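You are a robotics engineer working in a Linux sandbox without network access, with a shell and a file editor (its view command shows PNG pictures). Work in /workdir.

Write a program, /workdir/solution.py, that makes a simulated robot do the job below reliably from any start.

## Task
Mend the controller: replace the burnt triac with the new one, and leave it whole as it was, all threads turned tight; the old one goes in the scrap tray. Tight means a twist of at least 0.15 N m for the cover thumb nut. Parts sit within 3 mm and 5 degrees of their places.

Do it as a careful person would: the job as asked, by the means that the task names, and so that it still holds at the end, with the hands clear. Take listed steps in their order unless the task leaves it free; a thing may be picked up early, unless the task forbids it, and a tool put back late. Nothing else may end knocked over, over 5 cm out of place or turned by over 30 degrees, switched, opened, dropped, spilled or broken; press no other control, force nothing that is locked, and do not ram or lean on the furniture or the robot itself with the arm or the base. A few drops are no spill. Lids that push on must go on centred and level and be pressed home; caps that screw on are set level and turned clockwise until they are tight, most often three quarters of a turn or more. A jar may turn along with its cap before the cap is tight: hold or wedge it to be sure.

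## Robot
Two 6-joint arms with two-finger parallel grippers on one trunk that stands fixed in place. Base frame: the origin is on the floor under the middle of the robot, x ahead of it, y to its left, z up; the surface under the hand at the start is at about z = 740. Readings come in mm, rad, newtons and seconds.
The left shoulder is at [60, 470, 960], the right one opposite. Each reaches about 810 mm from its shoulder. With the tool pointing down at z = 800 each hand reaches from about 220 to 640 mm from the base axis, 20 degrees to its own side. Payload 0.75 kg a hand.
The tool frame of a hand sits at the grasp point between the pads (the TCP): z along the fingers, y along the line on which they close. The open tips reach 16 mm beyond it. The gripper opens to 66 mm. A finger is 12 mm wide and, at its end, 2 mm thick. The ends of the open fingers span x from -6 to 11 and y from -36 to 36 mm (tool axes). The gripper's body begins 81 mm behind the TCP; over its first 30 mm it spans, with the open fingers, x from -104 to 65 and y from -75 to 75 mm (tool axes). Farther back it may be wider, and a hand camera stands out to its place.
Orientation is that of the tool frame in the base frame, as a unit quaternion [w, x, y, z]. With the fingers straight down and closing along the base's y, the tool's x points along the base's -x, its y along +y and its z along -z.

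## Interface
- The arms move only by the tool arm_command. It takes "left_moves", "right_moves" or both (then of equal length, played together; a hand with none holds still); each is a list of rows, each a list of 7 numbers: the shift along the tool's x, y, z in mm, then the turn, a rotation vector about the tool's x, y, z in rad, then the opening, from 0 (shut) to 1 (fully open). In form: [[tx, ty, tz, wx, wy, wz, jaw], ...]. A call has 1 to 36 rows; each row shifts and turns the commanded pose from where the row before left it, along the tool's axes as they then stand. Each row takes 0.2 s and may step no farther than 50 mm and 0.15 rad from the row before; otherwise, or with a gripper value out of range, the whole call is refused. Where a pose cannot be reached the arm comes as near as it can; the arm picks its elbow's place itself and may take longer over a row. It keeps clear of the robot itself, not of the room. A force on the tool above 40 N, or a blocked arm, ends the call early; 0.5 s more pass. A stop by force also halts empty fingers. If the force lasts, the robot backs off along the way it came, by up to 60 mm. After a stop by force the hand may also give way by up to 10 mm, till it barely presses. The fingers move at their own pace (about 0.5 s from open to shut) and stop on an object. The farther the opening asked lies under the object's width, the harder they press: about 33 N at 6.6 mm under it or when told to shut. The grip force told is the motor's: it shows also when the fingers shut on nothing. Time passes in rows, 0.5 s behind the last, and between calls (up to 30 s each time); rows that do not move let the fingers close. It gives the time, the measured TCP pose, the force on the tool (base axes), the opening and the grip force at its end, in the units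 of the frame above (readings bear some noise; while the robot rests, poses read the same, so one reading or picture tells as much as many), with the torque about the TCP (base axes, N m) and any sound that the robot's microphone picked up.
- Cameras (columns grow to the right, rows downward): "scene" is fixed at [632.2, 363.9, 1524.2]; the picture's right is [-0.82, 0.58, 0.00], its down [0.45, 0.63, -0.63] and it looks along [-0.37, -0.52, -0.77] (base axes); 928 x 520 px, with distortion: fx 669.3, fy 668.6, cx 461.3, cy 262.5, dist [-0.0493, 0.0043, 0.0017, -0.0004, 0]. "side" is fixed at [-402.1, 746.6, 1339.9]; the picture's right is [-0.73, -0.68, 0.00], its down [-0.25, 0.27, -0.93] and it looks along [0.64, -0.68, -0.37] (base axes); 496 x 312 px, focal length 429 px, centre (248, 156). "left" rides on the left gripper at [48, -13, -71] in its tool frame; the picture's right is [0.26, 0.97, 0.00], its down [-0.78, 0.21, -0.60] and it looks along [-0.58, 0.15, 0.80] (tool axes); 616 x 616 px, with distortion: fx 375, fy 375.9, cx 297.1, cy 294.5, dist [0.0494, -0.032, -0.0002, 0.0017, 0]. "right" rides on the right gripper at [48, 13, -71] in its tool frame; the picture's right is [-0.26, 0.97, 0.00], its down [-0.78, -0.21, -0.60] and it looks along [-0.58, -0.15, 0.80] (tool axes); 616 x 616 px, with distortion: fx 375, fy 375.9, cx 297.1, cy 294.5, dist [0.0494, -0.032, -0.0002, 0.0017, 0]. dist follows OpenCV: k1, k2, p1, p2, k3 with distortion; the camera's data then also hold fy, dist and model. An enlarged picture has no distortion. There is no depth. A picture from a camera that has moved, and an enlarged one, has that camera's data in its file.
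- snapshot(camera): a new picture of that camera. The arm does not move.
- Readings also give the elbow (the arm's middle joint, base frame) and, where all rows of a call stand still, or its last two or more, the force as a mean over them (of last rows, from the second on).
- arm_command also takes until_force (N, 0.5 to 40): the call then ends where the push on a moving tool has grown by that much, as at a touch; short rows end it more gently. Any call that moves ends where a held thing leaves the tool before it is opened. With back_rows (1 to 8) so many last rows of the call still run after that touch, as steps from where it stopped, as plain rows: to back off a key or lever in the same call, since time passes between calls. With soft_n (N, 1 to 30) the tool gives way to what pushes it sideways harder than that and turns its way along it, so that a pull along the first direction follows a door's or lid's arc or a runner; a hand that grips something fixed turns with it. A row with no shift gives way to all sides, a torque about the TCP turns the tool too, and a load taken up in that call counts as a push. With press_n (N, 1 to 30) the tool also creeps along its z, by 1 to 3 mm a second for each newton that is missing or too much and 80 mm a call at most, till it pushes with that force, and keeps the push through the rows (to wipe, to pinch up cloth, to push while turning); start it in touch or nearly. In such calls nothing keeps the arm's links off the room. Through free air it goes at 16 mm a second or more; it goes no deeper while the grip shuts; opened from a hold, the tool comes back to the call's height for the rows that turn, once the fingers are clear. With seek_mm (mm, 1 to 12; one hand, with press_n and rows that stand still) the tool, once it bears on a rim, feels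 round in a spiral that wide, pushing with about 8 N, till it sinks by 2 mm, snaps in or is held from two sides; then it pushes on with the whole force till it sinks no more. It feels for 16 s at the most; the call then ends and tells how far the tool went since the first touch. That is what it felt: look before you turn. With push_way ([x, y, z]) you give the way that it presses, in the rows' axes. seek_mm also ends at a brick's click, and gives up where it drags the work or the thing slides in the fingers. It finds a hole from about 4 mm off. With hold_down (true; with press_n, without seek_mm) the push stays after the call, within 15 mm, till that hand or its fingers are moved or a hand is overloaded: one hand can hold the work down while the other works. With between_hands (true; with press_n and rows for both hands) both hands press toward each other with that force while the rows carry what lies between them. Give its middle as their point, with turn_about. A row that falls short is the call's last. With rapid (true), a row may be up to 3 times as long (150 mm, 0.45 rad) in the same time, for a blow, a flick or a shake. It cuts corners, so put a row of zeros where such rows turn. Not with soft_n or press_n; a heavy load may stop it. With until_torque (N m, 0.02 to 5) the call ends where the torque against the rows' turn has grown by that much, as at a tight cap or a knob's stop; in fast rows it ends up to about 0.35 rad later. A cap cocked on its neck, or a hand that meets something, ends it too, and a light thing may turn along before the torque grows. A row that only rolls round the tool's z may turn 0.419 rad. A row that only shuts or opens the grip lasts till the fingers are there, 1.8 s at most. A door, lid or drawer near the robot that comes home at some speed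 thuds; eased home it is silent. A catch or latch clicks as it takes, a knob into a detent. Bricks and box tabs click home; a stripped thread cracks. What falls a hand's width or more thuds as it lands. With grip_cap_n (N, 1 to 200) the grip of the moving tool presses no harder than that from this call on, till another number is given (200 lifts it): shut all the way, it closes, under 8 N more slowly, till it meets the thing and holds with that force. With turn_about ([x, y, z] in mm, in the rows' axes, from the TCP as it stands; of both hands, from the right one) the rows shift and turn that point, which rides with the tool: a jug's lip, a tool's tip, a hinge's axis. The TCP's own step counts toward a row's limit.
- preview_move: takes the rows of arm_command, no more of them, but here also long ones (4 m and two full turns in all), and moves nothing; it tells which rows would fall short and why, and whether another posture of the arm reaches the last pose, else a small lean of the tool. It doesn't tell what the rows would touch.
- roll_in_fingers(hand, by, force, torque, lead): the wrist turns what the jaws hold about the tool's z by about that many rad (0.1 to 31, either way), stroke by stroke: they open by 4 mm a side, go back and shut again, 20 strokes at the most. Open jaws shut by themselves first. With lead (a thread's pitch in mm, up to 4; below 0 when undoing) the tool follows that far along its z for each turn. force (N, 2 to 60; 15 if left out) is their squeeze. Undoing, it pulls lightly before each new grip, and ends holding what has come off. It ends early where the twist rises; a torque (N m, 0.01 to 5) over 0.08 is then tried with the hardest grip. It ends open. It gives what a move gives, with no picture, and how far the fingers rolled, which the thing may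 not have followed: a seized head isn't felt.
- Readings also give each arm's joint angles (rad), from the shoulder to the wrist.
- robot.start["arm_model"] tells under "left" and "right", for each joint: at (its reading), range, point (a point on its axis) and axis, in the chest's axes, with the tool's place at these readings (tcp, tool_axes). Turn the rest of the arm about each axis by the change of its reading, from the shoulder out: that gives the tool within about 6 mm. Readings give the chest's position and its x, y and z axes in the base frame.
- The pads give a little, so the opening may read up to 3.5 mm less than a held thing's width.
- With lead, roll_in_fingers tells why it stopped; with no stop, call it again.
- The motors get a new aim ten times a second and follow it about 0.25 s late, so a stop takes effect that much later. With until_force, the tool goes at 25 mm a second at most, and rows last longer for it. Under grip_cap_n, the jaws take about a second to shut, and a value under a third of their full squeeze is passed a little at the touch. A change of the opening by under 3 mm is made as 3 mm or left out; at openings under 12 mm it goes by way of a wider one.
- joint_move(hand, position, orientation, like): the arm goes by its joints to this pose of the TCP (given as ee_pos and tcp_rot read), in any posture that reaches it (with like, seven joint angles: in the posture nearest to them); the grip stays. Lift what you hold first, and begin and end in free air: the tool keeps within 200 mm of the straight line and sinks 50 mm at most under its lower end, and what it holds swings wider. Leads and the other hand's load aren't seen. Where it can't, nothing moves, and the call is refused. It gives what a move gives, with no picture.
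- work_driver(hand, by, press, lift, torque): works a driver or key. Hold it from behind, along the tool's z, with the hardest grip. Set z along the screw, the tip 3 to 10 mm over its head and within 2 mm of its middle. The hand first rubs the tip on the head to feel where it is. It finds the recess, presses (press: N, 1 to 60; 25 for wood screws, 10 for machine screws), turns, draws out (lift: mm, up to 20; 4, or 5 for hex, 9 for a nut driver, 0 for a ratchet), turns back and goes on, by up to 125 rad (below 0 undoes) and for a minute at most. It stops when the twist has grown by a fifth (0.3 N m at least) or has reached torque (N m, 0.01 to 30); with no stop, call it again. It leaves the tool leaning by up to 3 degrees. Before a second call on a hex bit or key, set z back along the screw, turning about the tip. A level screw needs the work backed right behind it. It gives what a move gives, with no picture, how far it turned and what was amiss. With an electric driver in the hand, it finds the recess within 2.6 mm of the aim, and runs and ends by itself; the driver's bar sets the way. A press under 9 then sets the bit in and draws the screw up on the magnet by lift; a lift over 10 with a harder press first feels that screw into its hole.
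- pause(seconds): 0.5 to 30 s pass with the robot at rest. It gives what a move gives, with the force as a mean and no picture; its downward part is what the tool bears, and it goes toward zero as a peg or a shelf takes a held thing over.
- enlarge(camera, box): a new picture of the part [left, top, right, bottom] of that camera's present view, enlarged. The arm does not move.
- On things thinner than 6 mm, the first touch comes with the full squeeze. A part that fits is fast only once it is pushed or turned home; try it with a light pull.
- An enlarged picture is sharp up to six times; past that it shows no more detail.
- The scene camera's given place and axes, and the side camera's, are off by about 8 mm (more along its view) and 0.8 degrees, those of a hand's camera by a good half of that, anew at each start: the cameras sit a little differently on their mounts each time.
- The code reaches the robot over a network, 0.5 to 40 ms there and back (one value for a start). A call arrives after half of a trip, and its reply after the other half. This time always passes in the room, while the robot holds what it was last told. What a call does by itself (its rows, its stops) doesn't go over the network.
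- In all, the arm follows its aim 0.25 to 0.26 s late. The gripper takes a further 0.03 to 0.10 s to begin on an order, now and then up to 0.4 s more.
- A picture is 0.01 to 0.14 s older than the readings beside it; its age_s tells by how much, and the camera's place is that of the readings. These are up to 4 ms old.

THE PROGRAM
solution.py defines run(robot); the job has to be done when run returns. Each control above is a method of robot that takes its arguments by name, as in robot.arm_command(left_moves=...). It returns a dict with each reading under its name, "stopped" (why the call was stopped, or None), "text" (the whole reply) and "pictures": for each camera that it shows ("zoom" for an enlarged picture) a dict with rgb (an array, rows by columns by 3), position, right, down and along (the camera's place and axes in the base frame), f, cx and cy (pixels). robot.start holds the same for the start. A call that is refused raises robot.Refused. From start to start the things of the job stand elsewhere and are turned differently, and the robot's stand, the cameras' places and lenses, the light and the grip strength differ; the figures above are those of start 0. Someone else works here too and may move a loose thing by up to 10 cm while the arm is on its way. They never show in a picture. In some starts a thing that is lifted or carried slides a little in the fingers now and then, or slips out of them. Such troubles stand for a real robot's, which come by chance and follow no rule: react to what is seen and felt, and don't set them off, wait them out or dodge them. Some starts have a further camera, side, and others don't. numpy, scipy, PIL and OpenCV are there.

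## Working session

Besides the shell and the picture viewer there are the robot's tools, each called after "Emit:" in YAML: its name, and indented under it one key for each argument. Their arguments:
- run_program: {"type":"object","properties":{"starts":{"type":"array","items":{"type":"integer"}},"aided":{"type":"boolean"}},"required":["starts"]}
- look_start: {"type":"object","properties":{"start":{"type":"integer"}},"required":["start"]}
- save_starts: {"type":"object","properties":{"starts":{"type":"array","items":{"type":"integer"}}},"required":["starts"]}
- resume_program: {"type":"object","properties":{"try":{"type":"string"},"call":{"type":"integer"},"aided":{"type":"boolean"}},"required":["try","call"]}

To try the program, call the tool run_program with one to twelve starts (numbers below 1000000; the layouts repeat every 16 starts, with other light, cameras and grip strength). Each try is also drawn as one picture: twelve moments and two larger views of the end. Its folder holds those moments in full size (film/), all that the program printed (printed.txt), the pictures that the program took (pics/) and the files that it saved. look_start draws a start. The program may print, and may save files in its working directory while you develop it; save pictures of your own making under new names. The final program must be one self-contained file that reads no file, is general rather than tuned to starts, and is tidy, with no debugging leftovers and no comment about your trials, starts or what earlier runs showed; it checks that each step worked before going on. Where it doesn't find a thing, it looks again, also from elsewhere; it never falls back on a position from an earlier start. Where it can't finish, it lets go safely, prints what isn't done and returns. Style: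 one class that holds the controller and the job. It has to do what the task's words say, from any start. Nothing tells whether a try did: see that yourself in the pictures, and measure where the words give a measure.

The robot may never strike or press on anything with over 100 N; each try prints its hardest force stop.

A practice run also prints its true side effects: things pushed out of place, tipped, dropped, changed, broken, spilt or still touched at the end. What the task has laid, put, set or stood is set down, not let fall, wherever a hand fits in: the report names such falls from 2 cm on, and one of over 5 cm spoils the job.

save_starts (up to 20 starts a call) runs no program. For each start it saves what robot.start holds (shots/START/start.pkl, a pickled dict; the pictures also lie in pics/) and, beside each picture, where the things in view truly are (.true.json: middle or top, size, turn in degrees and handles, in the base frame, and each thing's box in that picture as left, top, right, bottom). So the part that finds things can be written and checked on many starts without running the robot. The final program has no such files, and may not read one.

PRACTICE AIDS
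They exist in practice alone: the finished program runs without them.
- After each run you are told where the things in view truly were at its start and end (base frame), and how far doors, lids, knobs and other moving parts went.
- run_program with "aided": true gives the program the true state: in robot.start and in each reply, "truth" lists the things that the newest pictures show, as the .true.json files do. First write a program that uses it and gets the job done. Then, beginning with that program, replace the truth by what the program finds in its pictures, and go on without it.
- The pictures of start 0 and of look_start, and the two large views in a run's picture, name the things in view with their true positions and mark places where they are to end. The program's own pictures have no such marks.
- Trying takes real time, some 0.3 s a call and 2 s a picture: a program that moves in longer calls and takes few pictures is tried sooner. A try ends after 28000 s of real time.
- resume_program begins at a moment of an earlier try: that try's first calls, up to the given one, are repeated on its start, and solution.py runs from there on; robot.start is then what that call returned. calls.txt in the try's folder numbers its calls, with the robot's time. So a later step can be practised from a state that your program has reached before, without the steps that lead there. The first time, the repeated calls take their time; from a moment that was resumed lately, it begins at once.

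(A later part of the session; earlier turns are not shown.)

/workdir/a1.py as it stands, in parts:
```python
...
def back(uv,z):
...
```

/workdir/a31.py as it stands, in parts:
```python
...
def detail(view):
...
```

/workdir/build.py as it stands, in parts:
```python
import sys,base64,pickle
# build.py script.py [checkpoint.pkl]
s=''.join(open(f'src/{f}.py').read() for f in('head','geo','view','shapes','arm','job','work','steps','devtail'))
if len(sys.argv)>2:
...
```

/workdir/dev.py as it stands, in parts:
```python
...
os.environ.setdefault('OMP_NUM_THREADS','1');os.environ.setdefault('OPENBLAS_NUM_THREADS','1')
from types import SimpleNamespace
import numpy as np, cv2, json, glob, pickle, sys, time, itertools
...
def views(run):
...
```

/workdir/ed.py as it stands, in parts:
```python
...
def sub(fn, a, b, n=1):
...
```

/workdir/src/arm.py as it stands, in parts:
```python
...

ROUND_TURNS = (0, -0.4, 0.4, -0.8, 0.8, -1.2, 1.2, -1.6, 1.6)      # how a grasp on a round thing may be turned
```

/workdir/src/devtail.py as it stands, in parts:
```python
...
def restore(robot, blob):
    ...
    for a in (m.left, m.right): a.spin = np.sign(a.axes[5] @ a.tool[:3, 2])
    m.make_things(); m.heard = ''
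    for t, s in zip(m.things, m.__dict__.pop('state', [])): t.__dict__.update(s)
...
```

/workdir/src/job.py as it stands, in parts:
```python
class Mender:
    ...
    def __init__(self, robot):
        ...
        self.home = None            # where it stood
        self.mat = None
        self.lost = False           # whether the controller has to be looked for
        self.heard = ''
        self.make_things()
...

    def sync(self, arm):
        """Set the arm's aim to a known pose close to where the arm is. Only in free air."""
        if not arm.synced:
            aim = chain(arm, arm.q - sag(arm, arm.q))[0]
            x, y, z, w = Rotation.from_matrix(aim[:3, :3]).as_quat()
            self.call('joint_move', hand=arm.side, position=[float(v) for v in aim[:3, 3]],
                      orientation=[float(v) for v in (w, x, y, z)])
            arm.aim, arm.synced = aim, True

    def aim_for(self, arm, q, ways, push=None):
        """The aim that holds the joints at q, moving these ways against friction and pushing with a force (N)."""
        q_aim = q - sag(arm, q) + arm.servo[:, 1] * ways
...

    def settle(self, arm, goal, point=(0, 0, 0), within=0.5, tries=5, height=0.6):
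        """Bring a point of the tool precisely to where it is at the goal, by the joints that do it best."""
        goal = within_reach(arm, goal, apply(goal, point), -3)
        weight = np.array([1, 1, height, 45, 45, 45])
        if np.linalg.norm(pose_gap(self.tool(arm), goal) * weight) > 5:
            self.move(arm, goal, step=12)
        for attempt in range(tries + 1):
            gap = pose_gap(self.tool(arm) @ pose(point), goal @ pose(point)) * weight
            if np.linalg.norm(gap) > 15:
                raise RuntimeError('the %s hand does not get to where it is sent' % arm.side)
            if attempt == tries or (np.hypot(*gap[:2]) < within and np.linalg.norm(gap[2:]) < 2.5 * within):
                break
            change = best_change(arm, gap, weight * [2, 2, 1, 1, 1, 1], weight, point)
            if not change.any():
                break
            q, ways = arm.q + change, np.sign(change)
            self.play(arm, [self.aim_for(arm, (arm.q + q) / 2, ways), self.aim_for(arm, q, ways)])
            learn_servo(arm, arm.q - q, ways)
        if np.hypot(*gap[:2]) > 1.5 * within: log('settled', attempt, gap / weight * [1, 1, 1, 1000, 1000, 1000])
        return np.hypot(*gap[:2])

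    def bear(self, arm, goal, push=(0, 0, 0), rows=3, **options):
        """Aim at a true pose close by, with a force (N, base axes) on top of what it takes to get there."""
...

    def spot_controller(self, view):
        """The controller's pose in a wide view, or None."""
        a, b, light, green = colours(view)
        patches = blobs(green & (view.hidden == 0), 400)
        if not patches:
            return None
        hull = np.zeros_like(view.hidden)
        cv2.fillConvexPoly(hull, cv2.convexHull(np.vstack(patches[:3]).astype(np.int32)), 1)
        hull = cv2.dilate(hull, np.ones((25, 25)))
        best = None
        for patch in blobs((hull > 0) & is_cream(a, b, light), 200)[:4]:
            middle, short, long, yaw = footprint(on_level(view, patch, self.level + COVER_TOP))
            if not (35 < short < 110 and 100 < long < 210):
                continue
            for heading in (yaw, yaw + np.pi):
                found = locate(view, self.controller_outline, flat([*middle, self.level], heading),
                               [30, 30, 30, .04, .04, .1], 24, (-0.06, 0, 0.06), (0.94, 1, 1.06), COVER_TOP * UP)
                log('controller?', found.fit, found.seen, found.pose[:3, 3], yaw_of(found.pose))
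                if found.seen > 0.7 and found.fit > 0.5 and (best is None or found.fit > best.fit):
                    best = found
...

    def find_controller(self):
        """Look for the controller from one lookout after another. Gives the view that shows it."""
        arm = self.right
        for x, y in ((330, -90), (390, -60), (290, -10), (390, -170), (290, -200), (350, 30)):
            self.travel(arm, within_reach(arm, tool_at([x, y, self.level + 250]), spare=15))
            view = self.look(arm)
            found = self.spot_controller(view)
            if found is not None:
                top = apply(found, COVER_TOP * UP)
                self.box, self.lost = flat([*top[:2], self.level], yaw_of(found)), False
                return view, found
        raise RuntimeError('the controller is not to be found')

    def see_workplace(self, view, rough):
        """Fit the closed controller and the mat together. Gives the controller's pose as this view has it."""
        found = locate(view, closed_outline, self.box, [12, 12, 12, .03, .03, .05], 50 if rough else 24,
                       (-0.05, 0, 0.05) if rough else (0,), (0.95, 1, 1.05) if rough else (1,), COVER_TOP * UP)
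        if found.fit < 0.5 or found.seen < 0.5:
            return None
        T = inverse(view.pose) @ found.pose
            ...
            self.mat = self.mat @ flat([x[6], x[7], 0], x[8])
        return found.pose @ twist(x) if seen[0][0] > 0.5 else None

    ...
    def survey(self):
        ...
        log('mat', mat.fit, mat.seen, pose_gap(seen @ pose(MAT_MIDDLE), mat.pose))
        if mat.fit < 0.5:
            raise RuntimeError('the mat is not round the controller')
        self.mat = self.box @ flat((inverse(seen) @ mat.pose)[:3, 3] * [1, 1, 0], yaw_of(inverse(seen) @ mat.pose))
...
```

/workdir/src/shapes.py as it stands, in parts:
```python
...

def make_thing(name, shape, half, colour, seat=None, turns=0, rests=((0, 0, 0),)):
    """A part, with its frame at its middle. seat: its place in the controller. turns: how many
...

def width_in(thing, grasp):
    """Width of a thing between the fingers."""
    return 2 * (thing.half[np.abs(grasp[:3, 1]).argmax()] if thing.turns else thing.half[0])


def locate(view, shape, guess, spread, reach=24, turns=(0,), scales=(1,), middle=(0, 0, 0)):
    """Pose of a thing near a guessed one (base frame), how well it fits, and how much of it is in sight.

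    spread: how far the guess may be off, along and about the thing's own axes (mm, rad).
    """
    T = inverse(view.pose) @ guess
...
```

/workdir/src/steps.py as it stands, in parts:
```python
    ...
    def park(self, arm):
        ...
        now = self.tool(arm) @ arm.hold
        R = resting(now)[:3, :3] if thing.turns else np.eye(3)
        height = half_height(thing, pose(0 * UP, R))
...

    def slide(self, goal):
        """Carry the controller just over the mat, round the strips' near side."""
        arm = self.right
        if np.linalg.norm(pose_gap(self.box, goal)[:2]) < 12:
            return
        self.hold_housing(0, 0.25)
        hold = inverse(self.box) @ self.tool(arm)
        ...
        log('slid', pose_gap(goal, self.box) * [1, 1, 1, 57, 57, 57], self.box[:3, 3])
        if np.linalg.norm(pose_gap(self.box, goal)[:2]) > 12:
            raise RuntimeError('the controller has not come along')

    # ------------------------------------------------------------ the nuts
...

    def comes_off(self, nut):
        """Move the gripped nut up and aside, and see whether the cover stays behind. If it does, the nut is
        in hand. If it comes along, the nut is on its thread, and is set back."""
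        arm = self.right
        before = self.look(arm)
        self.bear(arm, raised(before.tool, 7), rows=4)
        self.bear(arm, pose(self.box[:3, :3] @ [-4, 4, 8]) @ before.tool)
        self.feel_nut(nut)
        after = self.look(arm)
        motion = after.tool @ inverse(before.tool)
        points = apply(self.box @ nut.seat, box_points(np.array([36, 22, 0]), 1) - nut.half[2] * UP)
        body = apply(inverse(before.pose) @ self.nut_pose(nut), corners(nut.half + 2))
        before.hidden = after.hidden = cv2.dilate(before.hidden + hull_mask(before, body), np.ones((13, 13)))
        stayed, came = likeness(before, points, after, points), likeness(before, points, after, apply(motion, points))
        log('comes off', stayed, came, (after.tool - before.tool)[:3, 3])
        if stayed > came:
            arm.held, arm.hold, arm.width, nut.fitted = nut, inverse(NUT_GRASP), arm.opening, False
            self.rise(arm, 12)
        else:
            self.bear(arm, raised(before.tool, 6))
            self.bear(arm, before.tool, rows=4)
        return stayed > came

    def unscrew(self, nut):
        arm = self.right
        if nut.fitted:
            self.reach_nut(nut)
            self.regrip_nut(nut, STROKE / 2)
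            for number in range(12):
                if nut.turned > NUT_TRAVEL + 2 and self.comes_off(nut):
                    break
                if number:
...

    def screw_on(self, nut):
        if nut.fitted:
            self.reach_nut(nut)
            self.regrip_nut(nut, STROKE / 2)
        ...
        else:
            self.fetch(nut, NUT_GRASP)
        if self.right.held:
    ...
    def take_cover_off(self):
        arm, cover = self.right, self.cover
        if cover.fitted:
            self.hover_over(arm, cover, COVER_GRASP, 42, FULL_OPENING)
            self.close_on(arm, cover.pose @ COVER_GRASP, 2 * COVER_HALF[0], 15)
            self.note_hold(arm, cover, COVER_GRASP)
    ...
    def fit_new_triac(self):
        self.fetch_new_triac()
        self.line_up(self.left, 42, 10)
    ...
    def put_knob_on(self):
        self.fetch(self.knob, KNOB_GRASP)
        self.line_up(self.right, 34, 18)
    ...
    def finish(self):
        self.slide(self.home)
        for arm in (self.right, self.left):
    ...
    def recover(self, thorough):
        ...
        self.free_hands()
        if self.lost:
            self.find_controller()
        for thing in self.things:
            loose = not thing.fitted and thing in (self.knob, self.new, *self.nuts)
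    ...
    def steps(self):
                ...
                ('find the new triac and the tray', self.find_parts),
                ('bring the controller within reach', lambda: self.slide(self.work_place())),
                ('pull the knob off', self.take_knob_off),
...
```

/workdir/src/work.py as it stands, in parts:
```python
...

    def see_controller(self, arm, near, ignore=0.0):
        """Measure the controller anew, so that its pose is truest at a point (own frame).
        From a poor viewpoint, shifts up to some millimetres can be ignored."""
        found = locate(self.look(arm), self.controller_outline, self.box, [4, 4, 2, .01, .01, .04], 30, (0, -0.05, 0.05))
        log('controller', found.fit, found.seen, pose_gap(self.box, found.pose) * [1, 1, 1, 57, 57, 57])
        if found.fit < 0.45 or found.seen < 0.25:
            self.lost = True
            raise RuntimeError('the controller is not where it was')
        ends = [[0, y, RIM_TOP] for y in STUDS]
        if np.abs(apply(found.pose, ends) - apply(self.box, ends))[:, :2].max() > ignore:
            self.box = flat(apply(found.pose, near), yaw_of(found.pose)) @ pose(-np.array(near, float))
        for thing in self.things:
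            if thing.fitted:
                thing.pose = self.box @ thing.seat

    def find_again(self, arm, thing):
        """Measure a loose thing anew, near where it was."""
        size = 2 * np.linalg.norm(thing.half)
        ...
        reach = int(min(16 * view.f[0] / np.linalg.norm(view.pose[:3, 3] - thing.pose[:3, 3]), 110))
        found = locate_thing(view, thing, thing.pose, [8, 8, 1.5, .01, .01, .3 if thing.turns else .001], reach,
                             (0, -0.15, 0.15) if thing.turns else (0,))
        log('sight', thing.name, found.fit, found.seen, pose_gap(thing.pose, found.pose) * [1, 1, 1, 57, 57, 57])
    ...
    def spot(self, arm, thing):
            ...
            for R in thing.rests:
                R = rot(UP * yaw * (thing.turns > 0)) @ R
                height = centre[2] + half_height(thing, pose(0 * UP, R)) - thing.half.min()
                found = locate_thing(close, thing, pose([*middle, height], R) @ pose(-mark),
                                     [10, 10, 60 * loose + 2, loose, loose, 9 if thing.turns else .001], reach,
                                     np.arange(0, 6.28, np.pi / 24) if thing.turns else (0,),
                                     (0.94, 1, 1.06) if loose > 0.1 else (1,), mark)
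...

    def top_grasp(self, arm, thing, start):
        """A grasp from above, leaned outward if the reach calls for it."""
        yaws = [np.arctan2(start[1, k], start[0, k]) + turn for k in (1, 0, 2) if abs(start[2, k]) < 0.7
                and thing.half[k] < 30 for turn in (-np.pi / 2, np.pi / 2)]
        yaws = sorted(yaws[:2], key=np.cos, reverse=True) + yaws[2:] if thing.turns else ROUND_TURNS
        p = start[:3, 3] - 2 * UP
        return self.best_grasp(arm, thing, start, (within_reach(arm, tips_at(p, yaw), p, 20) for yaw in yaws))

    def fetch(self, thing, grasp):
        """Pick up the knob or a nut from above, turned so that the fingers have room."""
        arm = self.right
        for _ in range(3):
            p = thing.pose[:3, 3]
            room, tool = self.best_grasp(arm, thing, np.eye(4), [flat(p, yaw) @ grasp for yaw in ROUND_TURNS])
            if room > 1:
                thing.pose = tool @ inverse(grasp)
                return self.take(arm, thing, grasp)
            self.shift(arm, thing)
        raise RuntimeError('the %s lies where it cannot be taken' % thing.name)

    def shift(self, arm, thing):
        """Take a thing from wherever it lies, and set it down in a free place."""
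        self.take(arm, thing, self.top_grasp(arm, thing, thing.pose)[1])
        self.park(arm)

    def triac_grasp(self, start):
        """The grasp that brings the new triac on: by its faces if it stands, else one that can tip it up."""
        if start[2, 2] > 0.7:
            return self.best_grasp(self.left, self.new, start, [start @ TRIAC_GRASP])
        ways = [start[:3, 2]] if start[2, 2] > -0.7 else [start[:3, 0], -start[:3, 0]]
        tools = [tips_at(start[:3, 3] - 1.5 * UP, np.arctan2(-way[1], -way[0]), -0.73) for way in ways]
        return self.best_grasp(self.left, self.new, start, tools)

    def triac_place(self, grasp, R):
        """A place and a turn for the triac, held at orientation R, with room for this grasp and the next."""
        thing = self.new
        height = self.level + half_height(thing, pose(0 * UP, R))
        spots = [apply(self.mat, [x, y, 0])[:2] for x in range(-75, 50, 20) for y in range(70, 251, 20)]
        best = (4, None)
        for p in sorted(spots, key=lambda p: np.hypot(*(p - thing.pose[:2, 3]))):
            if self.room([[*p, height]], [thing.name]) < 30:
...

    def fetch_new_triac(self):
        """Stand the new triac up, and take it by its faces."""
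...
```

View /workdir/view/a.png

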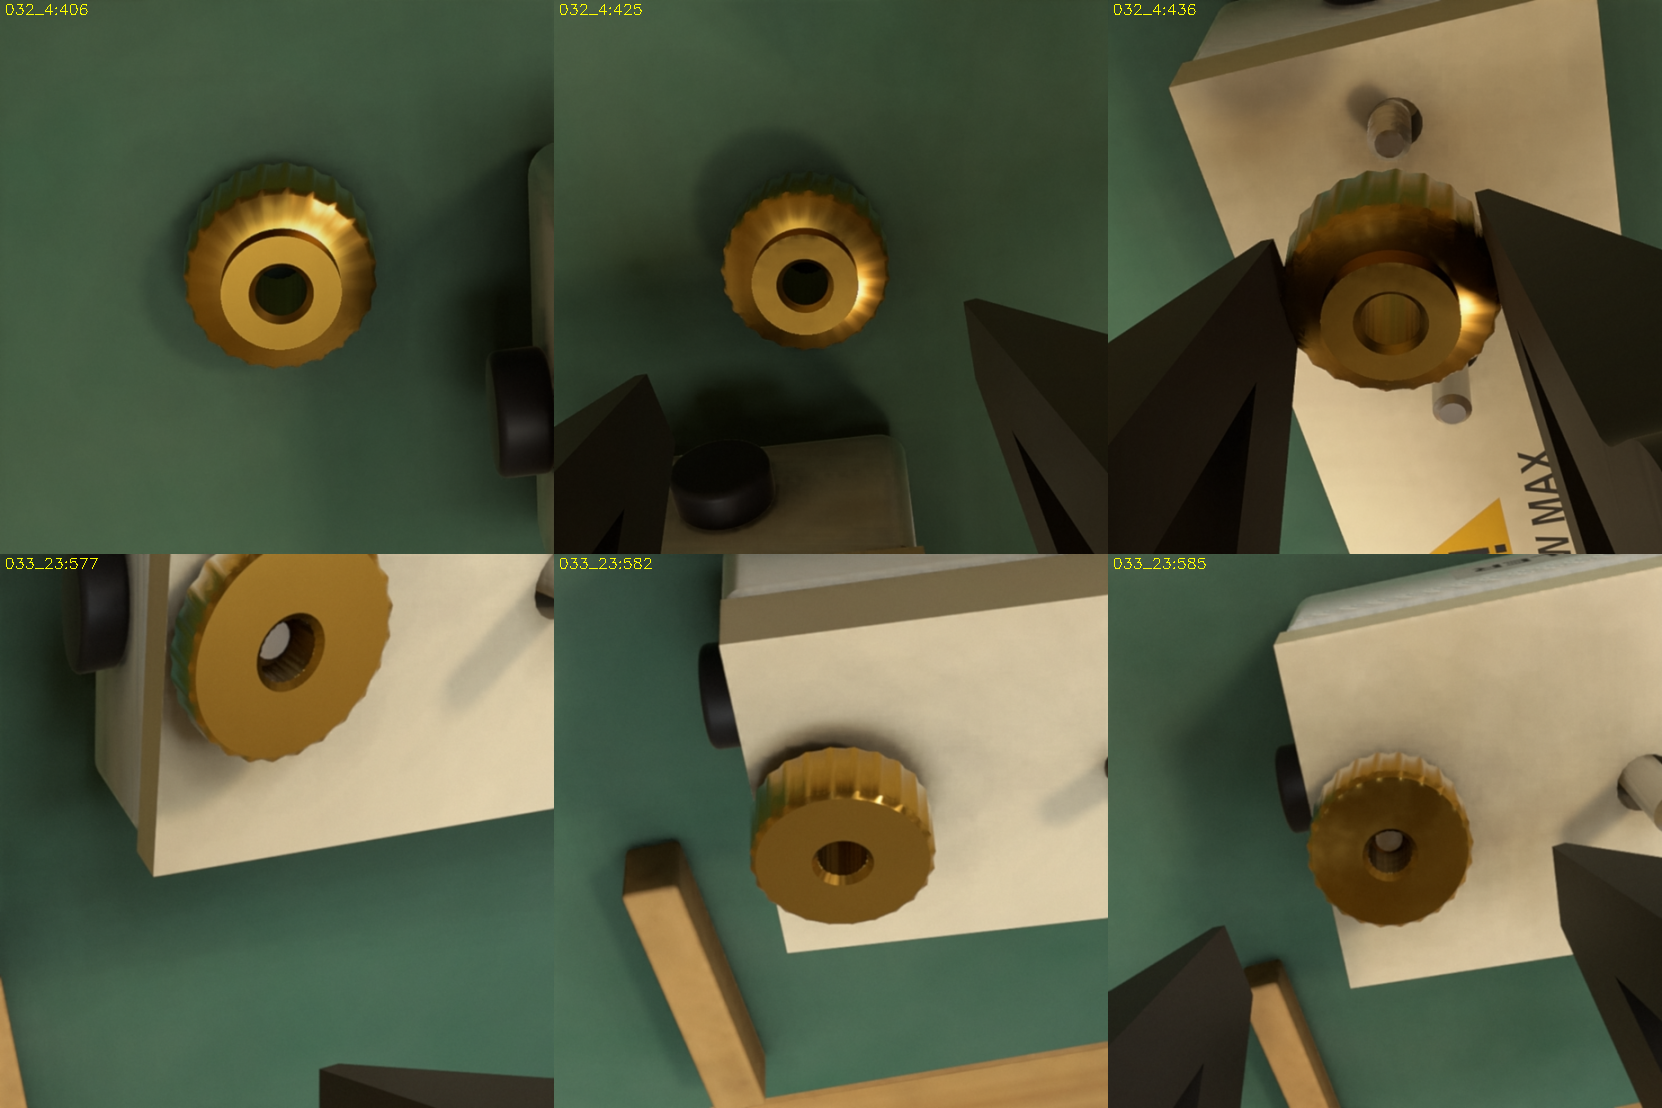

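```bash
cd /workdir; rm -rf src_old4; cp -r src src_old4; cat > e23.py <<'E'
from ed import *
func('view','.likeness','''
def likeness(first, second, points, candidates):
    """How well the detail of one picture at some points (base frame) agrees, from -1 to 1, with that of a
    second picture at the best of some other places for these points, give or take a millimetre."""
    def sample(detail, uv):
        return unit(detail[tuple(np.round(uv).astype(int).T[::-1])])

    details = [cv2.GaussianBlur(grey, (0, 0), 2) - cv2.GaussianBlur(grey, (0, 0), 6)
               for grey in (first.log.mean(2), second.log.mean(2))]
    before, best = pixels(first, points), -1.0
    for places in candidates:
        for shift in 0.8 * np.mgrid[-1:2, -1:2, -1:2].reshape(3, -1).T:
            after = pixels(second, places + shift)
            seen = in_sight(first, before) & in_sight(second, after)
            best = max(best, sample(details[0], before[seen]) @ sample(details[1], after[seen]))
    return best
''')
func('steps','comes_off','''
    def comes_off(self, nut):
        """Move the gripped nut up and aside, and see whether the cover stays behind. If it does, the nut is
        in hand. If it comes along, whole or by this end, the nut is on its thread, and is set back."""
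        arm = self.right
        before = self.look(arm)
        body = apply(inverse(before.pose) @ self.nut_pose(nut), corners(nut.half + 2))
        before.hidden = cv2.dilate(before.hidden + hull_mask(before, body), np.ones((13, 13)))
        patch = box_points(np.array([36, 22, 0]), 1)[::2] - nut.half[2] * UP
        points = apply(self.box @ nut.seat, patch)
        lever = 1 + patch[:, 1:2] * np.sign(nut.seat[1, 3]) / (STUDS[1] + COVER_HALF[1])
        self.bear(arm, raised(before.tool, 7), rows=4)
        for shift in ([-4, 2, -8], [-7, 4, -12]):
            self.bear(arm, before.tool @ pose(shift))
            self.feel_nut(nut)
            after = self.look(arm)
            after.hidden = before.hidden
            carried = apply(after.tool @ inverse(before.tool), points) - points
            stayed = likeness(before, after, points, [points])
            came = likeness(before, after, points, [points + carried, points + carried * lever])
            log('comes off', stayed, came, (after.tool - before.tool)[:3, 3])
            if stayed > max(came + 0.25, 0.55):
                arm.held, arm.hold, arm.width, nut.fitted = nut, inverse(NUT_GRASP), arm.opening, False
                self.rise(arm, 12)
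                return True
            if came > stayed + 0.25:
                break
        self.bear(arm, raised(before.tool, 6))
        self.bear(arm, before.tool, rows=4)
        return False
''')
func('job','sync','''
    def sync(self, arm):
        """Set the arm's aim to a known pose close to where the arm is. Only in free air."""
        if not arm.synced:
            aim = chain(arm, arm.q - sag(arm, arm.q))[0]
            x, y, z, w = Rotation.from_matrix(aim[:3, :3]).as_quat()
            with suppress(self.robot.Refused):
                self.call('joint_move', hand=arm.side, position=[float(v) for v in aim[:3, 3]],
                          orientation=[float(v) for v in (w, x, y, z)])
                arm.aim, arm.synced = aim, True
''')
sub('head','from types import','from contextlib import suppress\nfrom types import')
func('job','settle','''
    def settle(self, arm, goal, point=(0, 0, 0), within=0.5, tries=5, height=0.6):
        """Bring a point of the tool precisely to where it is at the goal, by the joints that do it best.
        After so many tries, it asks for less and less precision."""
        goal = within_reach(arm, goal, apply(goal, point), -3)
        weight = np.array([1, 1, height, 45, 45, 45])
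        if np.linalg.norm(pose_gap(self.tool(arm), goal) * weight) > 5:
            self.move(arm, goal, step=12)
        for attempt in range(tries + 4):
            gap = pose_gap(self.tool(arm) @ pose(point), goal @ pose(point)) * weight
            if np.linalg.norm(gap) > 15:
                raise RuntimeError('the %s hand does not get to where it is sent' % arm.side)
            enough = within + 0.25 * max(attempt + 1 - tries, 0)
            change = best_change(arm, gap, weight * [2, 2, 1, 1, 1, 1], weight, point)
            if not change.any() or (np.hypot(*gap[:2]) < enough and np.linalg.norm(gap[2:]) < 2.5 * enough):
                break
            q, ways = arm.q + change, np.sign(change)
            self.play(arm, [self.aim_for(arm, (arm.q + q) / 2, ways), self.aim_for(arm, q, ways)])
            learn_servo(arm, arm.q - q, ways)
        gap = pose_gap(self.tool(arm) @ pose(point), goal @ pose(point))  # LOG
        if np.hypot(*gap[:2]) > 1.5 * within: log('settled', attempt, gap * [1, 1, 1, 1000, 1000, 1000])
''')
func('job','spot_controller','''
    def spot_controller(self, view):
        """The controller's pose in a wide view, or None."""
        a, b, light, green = colours(view)
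        guesses = [] if self.box is None else [self.box]
        hull = np.zeros_like(view.hidden)
        patches = blobs(green & (view.hidden == 0), 400)
        if patches:
            cv2.fillConvexPoly(hull, cv2.convexHull(np.vstack(patches[:3]).astype(np.int32)), 1)
        for patch in blobs((cv2.dilate(hull, np.ones((25, 25))) > 0) & is_cream(a, b, light), 200)[:4]:
            middle, short, long, yaw = footprint(on_level(view, patch, self.level + COVER_TOP))
            if 35 < short < 110 and 100 < long < 210:
                guesses += [flat([*middle, self.level], yaw + turn) for turn in (0, np.pi)]
        sightings = [locate(view, self.controller_outline, guess, [30, 30, 30, .04, .04, .1], 24,
                            (-0.12, -0.06, 0, 0.06, 0.12), (0.94, 1, 1.06), COVER_TOP * UP) for guess in guesses]
        for found in sightings: log('controller?', found.fit, found.seen, found.pose[:3, 3], yaw_of(found.pose))
        best = max(sightings, key=lambda found: found.fit * min(found.seen, 0.5), default=None)
        return best.pose if best and best.fit > 0.72 and best.seen > 0.6 else None
''')
func('job','find_controller','''
    def find_controller(self):
        """Look for the controller from one lookout after another. Gives the view that shows it, and its pose there."""
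        arm = self.right
        for x, y in self.lookouts:
            self.travel(arm, within_reach(arm, tool_at([x, y, self.level + 250]), spare=15))
            view = self.look(arm)
            found = self.spot_controller(view)
            if found is not None:
                self.place_controller(flat([*apply(found, COVER_TOP * UP)[:2], self.level], yaw_of(found)))
                return view, found
        raise RuntimeError('the controller is not to be found')

    def place_controller(self, box):
        self.box = box
        for thing in self.things:
            if thing.fitted:
                thing.pose = box @ thing.seat
''')
sub('job',"""        self.lost = False           # whether the controller has to be looked for
""","""        self.lookouts = [(330, -90), (390, -60), (290, -10), (390, -170), (290, -200), (350, 30)]
""")
sub('job',"""        if mat.fit < 0.5:
""","""        if mat.fit < 0.65:
            self.lookouts.append(self.lookouts.pop(0))
""")
sub('job',"return found.pose @ twist(x) if seen[0][0] > 0.5 else None","return found.pose @ twist(x) if seen[0][0] > 0.7 else None")
func('work','see_controller','''
    def see_controller(self, arm, near, ignore=0.0):
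        """Measure the controller anew, so that its pose is truest at a point (own frame).
        From a poor viewpoint, shifts up to some millimetres can be ignored."""
        view = self.look(arm)
        found = locate(view, self.controller_outline, self.box, [4, 4, 2, .01, .01, .04], 30, (0, -0.05, 0.05))
        if found.fit < 0.7:
            farther = locate(view, self.controller_outline, self.box, [12, 12, 2, .01, .01, .15], 70,
                             np.linspace(-0.25, 0.25, 11), middle=near)
            log('farther', found.fit, farther.fit, farther.seen)
            found = farther if farther.fit > found.fit + 0.1 else found
        log('controller', found.fit, found.seen, pose_gap(self.box, found.pose) * [1, 1, 1, 57, 57, 57])
        if found.fit < 0.55 or found.seen < 0.22:
            raise RuntimeError('the controller is not where it was')
        if stud_shift(self.box, found.pose) > ignore:
            self.place_controller(flat(apply(found.pose, near), yaw_of(found.pose)) @ pose(-np.array(near, float)))
''')
sub('shapes','''def make_thing(''','''def stud_shift(A, B):
    """How far, at most, the studs move across the mat between two poses of the controller."""
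    ends = [[0, y, RIM_TOP] for y in STUDS]
    return np.linalg.norm((apply(A, ends) - apply(B, ends))[:, :2], axis=1).max()


def make_thing(''')
sub('steps','''        if self.lost:
            self.find_controller()
''','''        if self.home is not None:
            self.find_controller()
''')
sub('steps','''    def slide(self, goal):
        """Carry the controller just over the mat, round the strips' near side."""
        arm = self.right
        if np.linalg.norm(pose_gap(self.box, goal)[:2]) < 12:
            return
''','''    def slide(self, goal, slack):
        """Carry the controller just over the mat, round the strips' near side, unless it is near enough its goal."""
        arm = self.right
        if stud_shift(self.box, goal) < slack:
            return
''')
sub('steps','''        if np.linalg.norm(pose_gap(self.box, goal)[:2]) > 12:
            raise RuntimeError('the controller has not come along')
''','''        if stud_shift(self.box, goal) > slack:
            raise RuntimeError('the controller has not come along')

    def bring_near(self):
        """Bring the controller within reach, or back there if the work has made it wander."""
        self.slide(self.work_place(), 22)
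''')
sub('steps','self.slide(self.home)','self.slide(self.home, 14)')
sub('steps',"lambda: self.slide(self.work_place())","self.bring_near")
sub('work','''            if room > 1:
                thing.pose = tool @ inverse(grasp)
                return self.take(arm, thing, grasp)
''','''            if room > 1:
                if thing in self.nuts:
                    thing.pose = tool @ inverse(grasp)
                return self.take(arm, thing, inverse(thing.pose) @ tool)
''')
E
python3 e23.py; grep -n "work_place" src/*.py
```

```text
src/steps.py:114:    def work_place(self):
src/steps.py:152:        self.slide(self.work_place(), 22)
```

```bash
cd /workdir; cat > e24.py <<'E'
from ed import *
for n in ('triac_grasp','triac_place','fetch_new_triac','fetch','shift'): func('work',n,'')
func('work','top_grasp','''
    def top_grasp(self, arm, thing, start):
        """A grasp from above, leaned outward if the reach calls for it."""
        yaws = [np.arctan2(start[1, k], start[0, k]) + turn for k in (1, 0, 2) if abs(start[2, k]) < 0.7
                and thing.half[k] < 30 for turn in (-np.pi / 2, np.pi / 2)]
        yaws = sorted(yaws[:2], key=np.cos, reverse=True) + yaws[2:] if shows_yaw(thing, start) else ROUND_TURNS
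        p = start[:3, 3] - 2 * UP
        return self.best_grasp(arm, thing, start, (within_reach(arm, tips_at(p, yaw), p, 20) for yaw in yaws))

    def next_grasp(self, arm, thing, start, wanted):
        """The grasp that brings a part on: the wanted one if it stands upright, else one that can tip it up."""
        p = start[:3, 3]
        if start[2, 2] > 0.7:
            tools = [start @ wanted] if thing.turns else [flat(p, yaw) @ wanted for yaw in ROUND_TURNS]
        else:
            turns = np.arange(0, 6.2, np.pi if thing.turns else np.pi / 8)
            ways = [start[:3, 2]] if start[2, 2] > -0.7 else [rot(UP * turn) @ start[:3, 0] for turn in turns]
            tools = [tips_at(p - 1.5 * UP - 2 * way, np.arctan2(-way[1], -way[0]), -0.73) for way in ways]
        return self.best_grasp(arm, thing, start, tools)

    def open_place(self, arm, thing, grasp, R, wanted):
        """A place and a turn for a part, held at orientation R, with room for this grasp and the next."""
        height = self.level + half_height(thing, pose(0 * UP, R))
        side = 1 if arm is self.left else -1
        spots = [apply(self.mat, [x, side * y, 0])[:2] for x in range(-75, 50, 20) for y in range(70, 251, 20)]
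        best = (4, None)
        for p in sorted(spots, key=lambda p: np.hypot(*(p - thing.pose[:2, 3]))):
            if self.room([[*p, height]], [thing.name]) < 30:
                continue
            for turn in sorted(np.arange(-np.pi, np.pi, np.pi / 8), key=abs):
                goal = pose([*p, height], rot(UP * turn) @ R)
                room = self.feasible(arm, thing, goal @ grasp, grasp)
                if room > best[0]:
                    room = min(room, self.next_grasp(arm, thing, resting(goal), wanted)[0])
                    best = max(best, (room, goal), key=lambda plan: plan[0])
                if best[0] > 15:
                    return goal
        if best[1] is None:
            raise RuntimeError('there is no room to turn the %s' % thing.name)
        return best[1]

    def fetch(self, arm, thing, wanted):
        """Take a loose part by the wanted grasp, after moving it into the open and standing it up where need be."""
        for _ in range(6):
            if not thing.turns and thing.pose[2, 2] > 0.7:
                thing.pose = pose(thing.pose[:3, 3])
            start = thing.pose
            room, grasp = self.next_grasp(arm, thing, start, wanted)
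            log('plan', thing.name, start[2, 2], room)
            if room < (6 if shows_yaw(thing, start) else 2):
                grasp, R = self.top_grasp(arm, thing, start)[1], start[:3, :3]
            elif start[2, 2] < 0.7:
                R = rot((start @ grasp)[:3, 1] * QUARTER_TURN) @ start[:3, :3]
            elif thing in self.nuts:
                thing.pose = start @ grasp @ inverse(wanted)
                return self.take(arm, thing, wanted)
            else:
                return self.take(arm, thing, grasp)
            goal = self.open_place(arm, thing, grasp, R, wanted)
            self.take(arm, thing, grasp)
            self.put_down(arm, goal)
        raise RuntimeError('the %s does not stand up' % thing.name)
''')
sub('arm','ROUND_TURNS = (','QUARTER_TURN = 1.38                            # how far a part is tipped in the hand; it settles the rest\nROUND_TURNS = (')
func('shapes','.width_in','''
def width_in(thing, grasp):
    """Width of a thing between the fingers."""
    return 2 * thing.half[np.abs(grasp[:3, 1]).argmax()]


def shows_yaw(thing, T):
    """Whether it matters how a thing is turned about the vertical: not for a round one on its foot or head."""
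    return thing.turns > 0 or abs(T[2, 2]) < 0.7
''')
sub('steps','self.fetch(nut, NUT_GRASP)','self.fetch(self.right, nut, NUT_GRASP)')
sub('steps','self.fetch_new_triac()','self.fetch(self.left, self.new, TRIAC_GRASP)')
sub('steps','self.fetch(self.knob, KNOB_GRASP)','self.bring_near()\n        self.fetch(self.right, self.knob, KNOB_GRASP)')
sub('steps','            self.shift(arm, thing)\n','            self.take(arm, thing, self.top_grasp(arm, thing, thing.pose)[1])\n            self.park(arm)\n')
sub('steps',"R = resting(now)[:3, :3] if thing.turns else np.eye(3)","R = resting(now)[:3, :3] if thing.turns or now[2, 2] < 0.7 else np.eye(3)")
sub('steps','''        self.slide(self.work_place(), 22)
''','''        if self.place is None:
            self.place = self.work_place()
        self.slide(self.place, 22)
''')
sub('job','''        self.mat = None
''','''        self.place = None           # where it is worked on
        self.mat = None
''')
sub('steps','''        if nut.fitted:
            self.reach_nut(nut)
            self.regrip_nut(nut, STROKE / 2)
            for number''','''        if nut.fitted:
            self.bring_near()
            self.reach_nut(nut)
            self.regrip_nut(nut, STROKE / 2)
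            for number''')
sub('steps','''        if cover.fitted:
            self.hover_over(arm, cover''','''        if cover.fitted:
            self.bring_near()
            self.hover_over(arm, cover''')
sub('steps','''    def screw_on(self, nut):
''','''    def screw_on(self, nut):
        self.bring_near()
''')
sub('work','''        found = locate_thing(view, thing, thing.pose, [8, 8, 1.5, .01, .01, .3 if thing.turns else .001], reach,
                             (0, -0.15, 0.15) if thing.turns else (0,))''','''        yawed = shows_yaw(thing, thing.pose)
        found = locate_thing(view, thing, thing.pose, [8, 8, 1.5, .01, .01, .3 if yawed else .001], reach,
                             (0, -0.15, 0.15) if yawed else (0,))''')
sub('work','''                R = rot(UP * yaw * (thing.turns > 0)) @ R
''','''                yawed = shows_yaw(thing, R)
                R = rot(UP * yaw * yawed) @ R
''')
sub('work','9 if thing.turns else .001','9 if yawed else .001')
sub('work','np.pi / 24) if thing.turns else (0,)','np.pi / 24) if yawed else (0,)')
sub('devtail',"    m.make_things(); m.heard = ''","    m.make_things(); m.heard = ''; m.__dict__.setdefault('place', m.box); m.__dict__.setdefault('lookouts', [(330, -90), (390, -60), (290, -10), (390, -170), (290, -200), (350, 30)])")
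E
python3 e24.py; cat > t1.py <<'E'
def tip(m, thing, way):
    arm = m.right; start = thing.pose
    tool = tips_at(start[:3, 3] - 1.5 * UP - 2 * way, np.arctan2(-way[1], -way[0]), -0.73)
    grasp = inverse(start) @ tool
    log('room', m.feasible(arm, thing, tool, grasp))
    R = rot(tool[:3, 1] * QUARTER_TURN) @ start[:3, :3]
    return grasp, R
def true_of(m, thing):
    r = m.call('snapshot', camera='scene')
    key = 'thumb' if 'nut' in thing.name else 'knob'
    t = min([t for t in r['truth'] if key in t['name'] and 'centre' in t], key=lambda t: np.linalg.norm(t['centre'] - thing.pose[:3, 3]))
    log('TRUE', t, 'believed', thing.pose[:3, 3], thing.pose[:3, 2])
def pictures(m, thing):
    arm = m.right; p = thing.pose[:3, 3]
    for x, y, h, yaw in ((-30, 0, 160, 0), (-70, 0, 160, 0), (-40, 70, 160, 0), (30, -60, 160, 0), (0, 0, 50, 0), (0, 0, 50, 1.5), (0, 0, 50, -1.5)):
        m.travel(arm, tool_at([max(p[0] + x, 270), p[1] + y, m.level + h], yaw), 50)
        if h > 100: m.look(arm)
        m.look(arm, p, 2 * np.linalg.norm(thing.half) + 35); log('pic', thing.name)
def run(robot):
    m = restore(robot, BLOB); arm = m.right
    m.find_again = lambda arm, thing: m.look(arm, thing.pose[:3, 3], 2 * np.linalg.norm(thing.half) + 45)
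    m.check_hold = lambda arm: m.look(arm, apply(m.tool(arm) @ arm.hold, 0 * UP), 2 * np.linalg.norm(arm.held.half) + 25)
    for thing, wanted in ((m.nuts[0], NUT_GRASP), (m.knob, KNOB_GRASP)):
        for k in range(2):
            start = thing.pose
            ways = [np.array([np.cos(a), np.sin(a), 0]) for a in np.arange(0, 6.28, np.pi / 8)] if k == 0 else [-start[:3, 2]]
            best = max(ways, key=lambda w: m.feasible(arm, thing, start @ tip(m, thing, w)[0], tip(m, thing, w)[0]))
            grasp, R = tip(m, thing, best)
            # the next grasp comes from the foot's side: plan for the thing turned end over end
            flip = pose(0 * UP, rot([np.pi, 0, 0]))
            if k == 0:
                goal = m.open_place(arm, thing, flip @ grasp, R @ flip[:3, :3], wanted) @ flip
            else:
                goal = m.open_place(arm, thing, grasp, R, wanted)
            m.take(arm, thing, grasp); m.put_down(arm, goal)
            true_of(m, thing); pictures(m, thing)
            checkpoint(m, '%s%d' % (thing.name[-3:], k))
E
python3 build.py t1.py runs/033_start4/ck_s05.pkl
```

```text
resume at call 172
```

Emit:
resume_program:
  try: "033_start4"
  call: 172
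  aided: true

```text
start 4: the program ran to its end; ended at 361 s after 139 calls; force stops 0; side effects: none; picture: runs/034_start4/film.png
truly, at the start (base frame, mm): cream cover middle [444.0, -97.0, 790.0], turned -90.0 degrees; triac middle [333.0, 64.0, 759.0], turned 139.0 degrees; cover thumb nut middle [444.0, -31.0, 801.0], turned -90.0 degrees; cover thumb nut middle [444.0, -163.0, 801.0], turned -90.0 degrees; black controller knob middle [444.0, -123.0, 807.0], turned -90.0 degrees; scrap tray top [493.0, 51.0, 755.0], turned -171.0 degrees; scrap tray middle [493.0, 51.0, 760.0], turned -171.0 degrees; controller housing middle [444.0, -97.0, 781.0], turned -90.0 degrees; green project board middle [399.0, -97.0, 751.0], turned -90.0 degrees; controller leaflet middle [705.0, -77.0, 873.0], turned -87.0 degrees
truly, at the end (base frame, mm): cream cover middle [398.0, -105.0, 790.0], turned -94.0 degrees; triac middle [333.0, 64.0, 759.0], turned 139.0 degrees; cover thumb nut middle [403.0, -39.0, 801.0], turned -94.0 degrees; cover thumb nut middle [384.0, -269.0, 757.0], turned -87.0 degrees; black controller knob middle [324.0, -226.0, 760.0], turned -4.0 degrees; scrap tray top [493.0, 51.0, 755.0], turned -171.0 degrees; controller housing middle [398.0, -105.0, 781.0], turned -94.0 degrees; green project board middle [399.0, -96.0, 751.0], turned -90.0 degrees; scrap tray middle [493.0, 51.0, 760.0], turned -171.0 degrees; blue t-shirt middle [603.0, 435.0, 786.0], its own corners (two of the hem, then the upper outer ends) [[560.0, 337.0, 742.0], [578.0, 368.0, 741.0], [642.0, 338.0, 770.0], [628.0, 339.0, 744.0]], the middle of its top edge [624.0, 493.0, 819.0], 12% lying open; controller leaflet middle [705.0,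 -77.0, 873.0], turned -87.0 degrees
```

```bash
cd /workdir; cut -c1-420 runs/034_start4/log.txt; python3 - <<'E'
from dev import *
V=views('runs/034_start4'); print([k for k in V if 'zoom' in V[k]['file']])
E
```

```text
[172] room -50
[172] room -50
[172] room -50
[172] room -50
[172] room -50
[172] room -50
[172] room -50
[172] room -50
[172] room -18.544
[172] room -18.544
[172] room -7.854
[172] room -7.854
[172] room 6.675
[172] room 6.675
[172] room -50
[172] room -50
[172] room -50
[172] room -50
[172] room -50
[172] room -50
[172] room -50
[172] room -50
[172] room -50
[172] room -50
[172] room -50
[172] room -50
[172] room 26.344
[172] room 26.344
[172] room 12.805
[172] room 12.805
[172] room 12.805
[172] room 12.805
[172] room 26.344
[178] gripped 22.400
[184] put right nut [-0.48 -1.04 -4.2   0.2   0.36 -0.09]
[188] TRUE {'name': 'cover thumb nut', 'centre': [381.0, -268.0, 763.0], 'size': [24.0, 24.0, 13.0], 'yaw': -112.0, 'tilt': 90, 'foot_top_z': [748.0, 778.0]} believed [ 380.13 -269.36  762.51] [-0.91  0.42  0.  ]
[191] pic right nut
[194] pic right nut
[197] pic right nut
[200] pic right nut
[202] pic right nut
[204] pic right nut
[206] pic right nut
[206] CHECKPOINT nut0 t 241.400
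[206] room 18.305
[206] room 18.305
[206] room 18.305
[214] gripped 22.700
[220] put right nut [ 0.03 -2.04 -1.59  0.03 -0.06 -0.02]
[224] TRUE {'name': 'cover thumb nut', 'centre': [384.0, -269.0, 757.0], 'size': [24.0, 24.0, 13.0], 'yaw': -87.0, 'tilt': 180, 'foot_top_z': [751.0, 764.0]} believed [ 380.66 -270.84  757.01] [-0. -0. -1.]
[227] pic right nut
[230] pic right nut
[233] pic right nut
[236] pic right nut
[238] pic right nut
[240] pic right nut
[242] pic right nut
[242] CHECKPOINT nut1 t 287.600
[242] room -50
[242] room -50
[242] room -50
[242] room -50
[242] room -50
[242] room -50
[242] room -50
[242] room -50
[242] room -50
[242] room -50
[242] room 4.090
[242] room 4.090
[242] room 16.468
[242] room 16.468
[242] room 18.973
[242] room 18.973
[242] room -50
[242] room -50
[242] room -50
[242] room -50
[242] room -50
[242] room -50
[242] room -50
[242] room -50
[242] room -50
[242] room -50
[242] room 17.536
[242] room 17.536
[242] room 10.425
[242] room 10.425
[242] room -1.769
[242] room -1.769
[242] room 18.973
[251] gripped 31.900
[256] put knob [-0.72 -1.48 -2.99 -0.09 -0.25  0.09]
[260] TRUE {'name': 'black controller knob', 'centre': [319.0, -215.0, 767.0], 'size': [34.0, 34.0, 19.0], 'yaw': -163.0, 'tilt': 92, 'foot_top_z': [743.0, 791.0]} believed [ 319.88 -210.67  767.51] [ 0.42 -0.91  0.  ]
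[263] pic knob
[266] pic knob
[269] pic knob
[272] pic knob
[274] pic knob
[276] pic knob
[278] pic knob
[278] CHECKPOINT nob0 t 324.000
[278] room 18.555
[278] room 18.555
[278] room 18.555
[284] gripped 32.800
[289] put knob [-0.28  0.57  1.65 -0.11 -0.26  0.23]
[293] TRUE {'name': 'black controller knob', 'centre': [324.0, -226.0, 760.0], 'size': [34.0, 34.0, 19.0], 'yaw': -4.0, 'tilt': 180, 'foot_top_z': [751.0, 770.0]} believed [ 320.64 -227.86  760.01] [-0.  0. -1.]
[296] pic knob
[299] pic knob
[302] pic knob
[305] pic knob
[307] pic knob
[309] pic knob
[311] pic knob
[311] CHECKPOINT nob1 t 361.200
[174, 181, 191, 194, 197, 200, 202, 204, 206, 208, 217, 227, 230, 233, 236, 238, 240, 242, 244, 254, 263, 266, 269, 272, 274, 276, 278, 280, 287, 296, 299, 302, 305, 307, 309, 311]
```

```bash
cd /workdir; python3 pv.py 6 0.5 034_4:191,194,197,200,202,204,206,217,227,233,238,240,263,266,269,272,274,276,278,287,296,302,307,309
```

```text
(no output)
```

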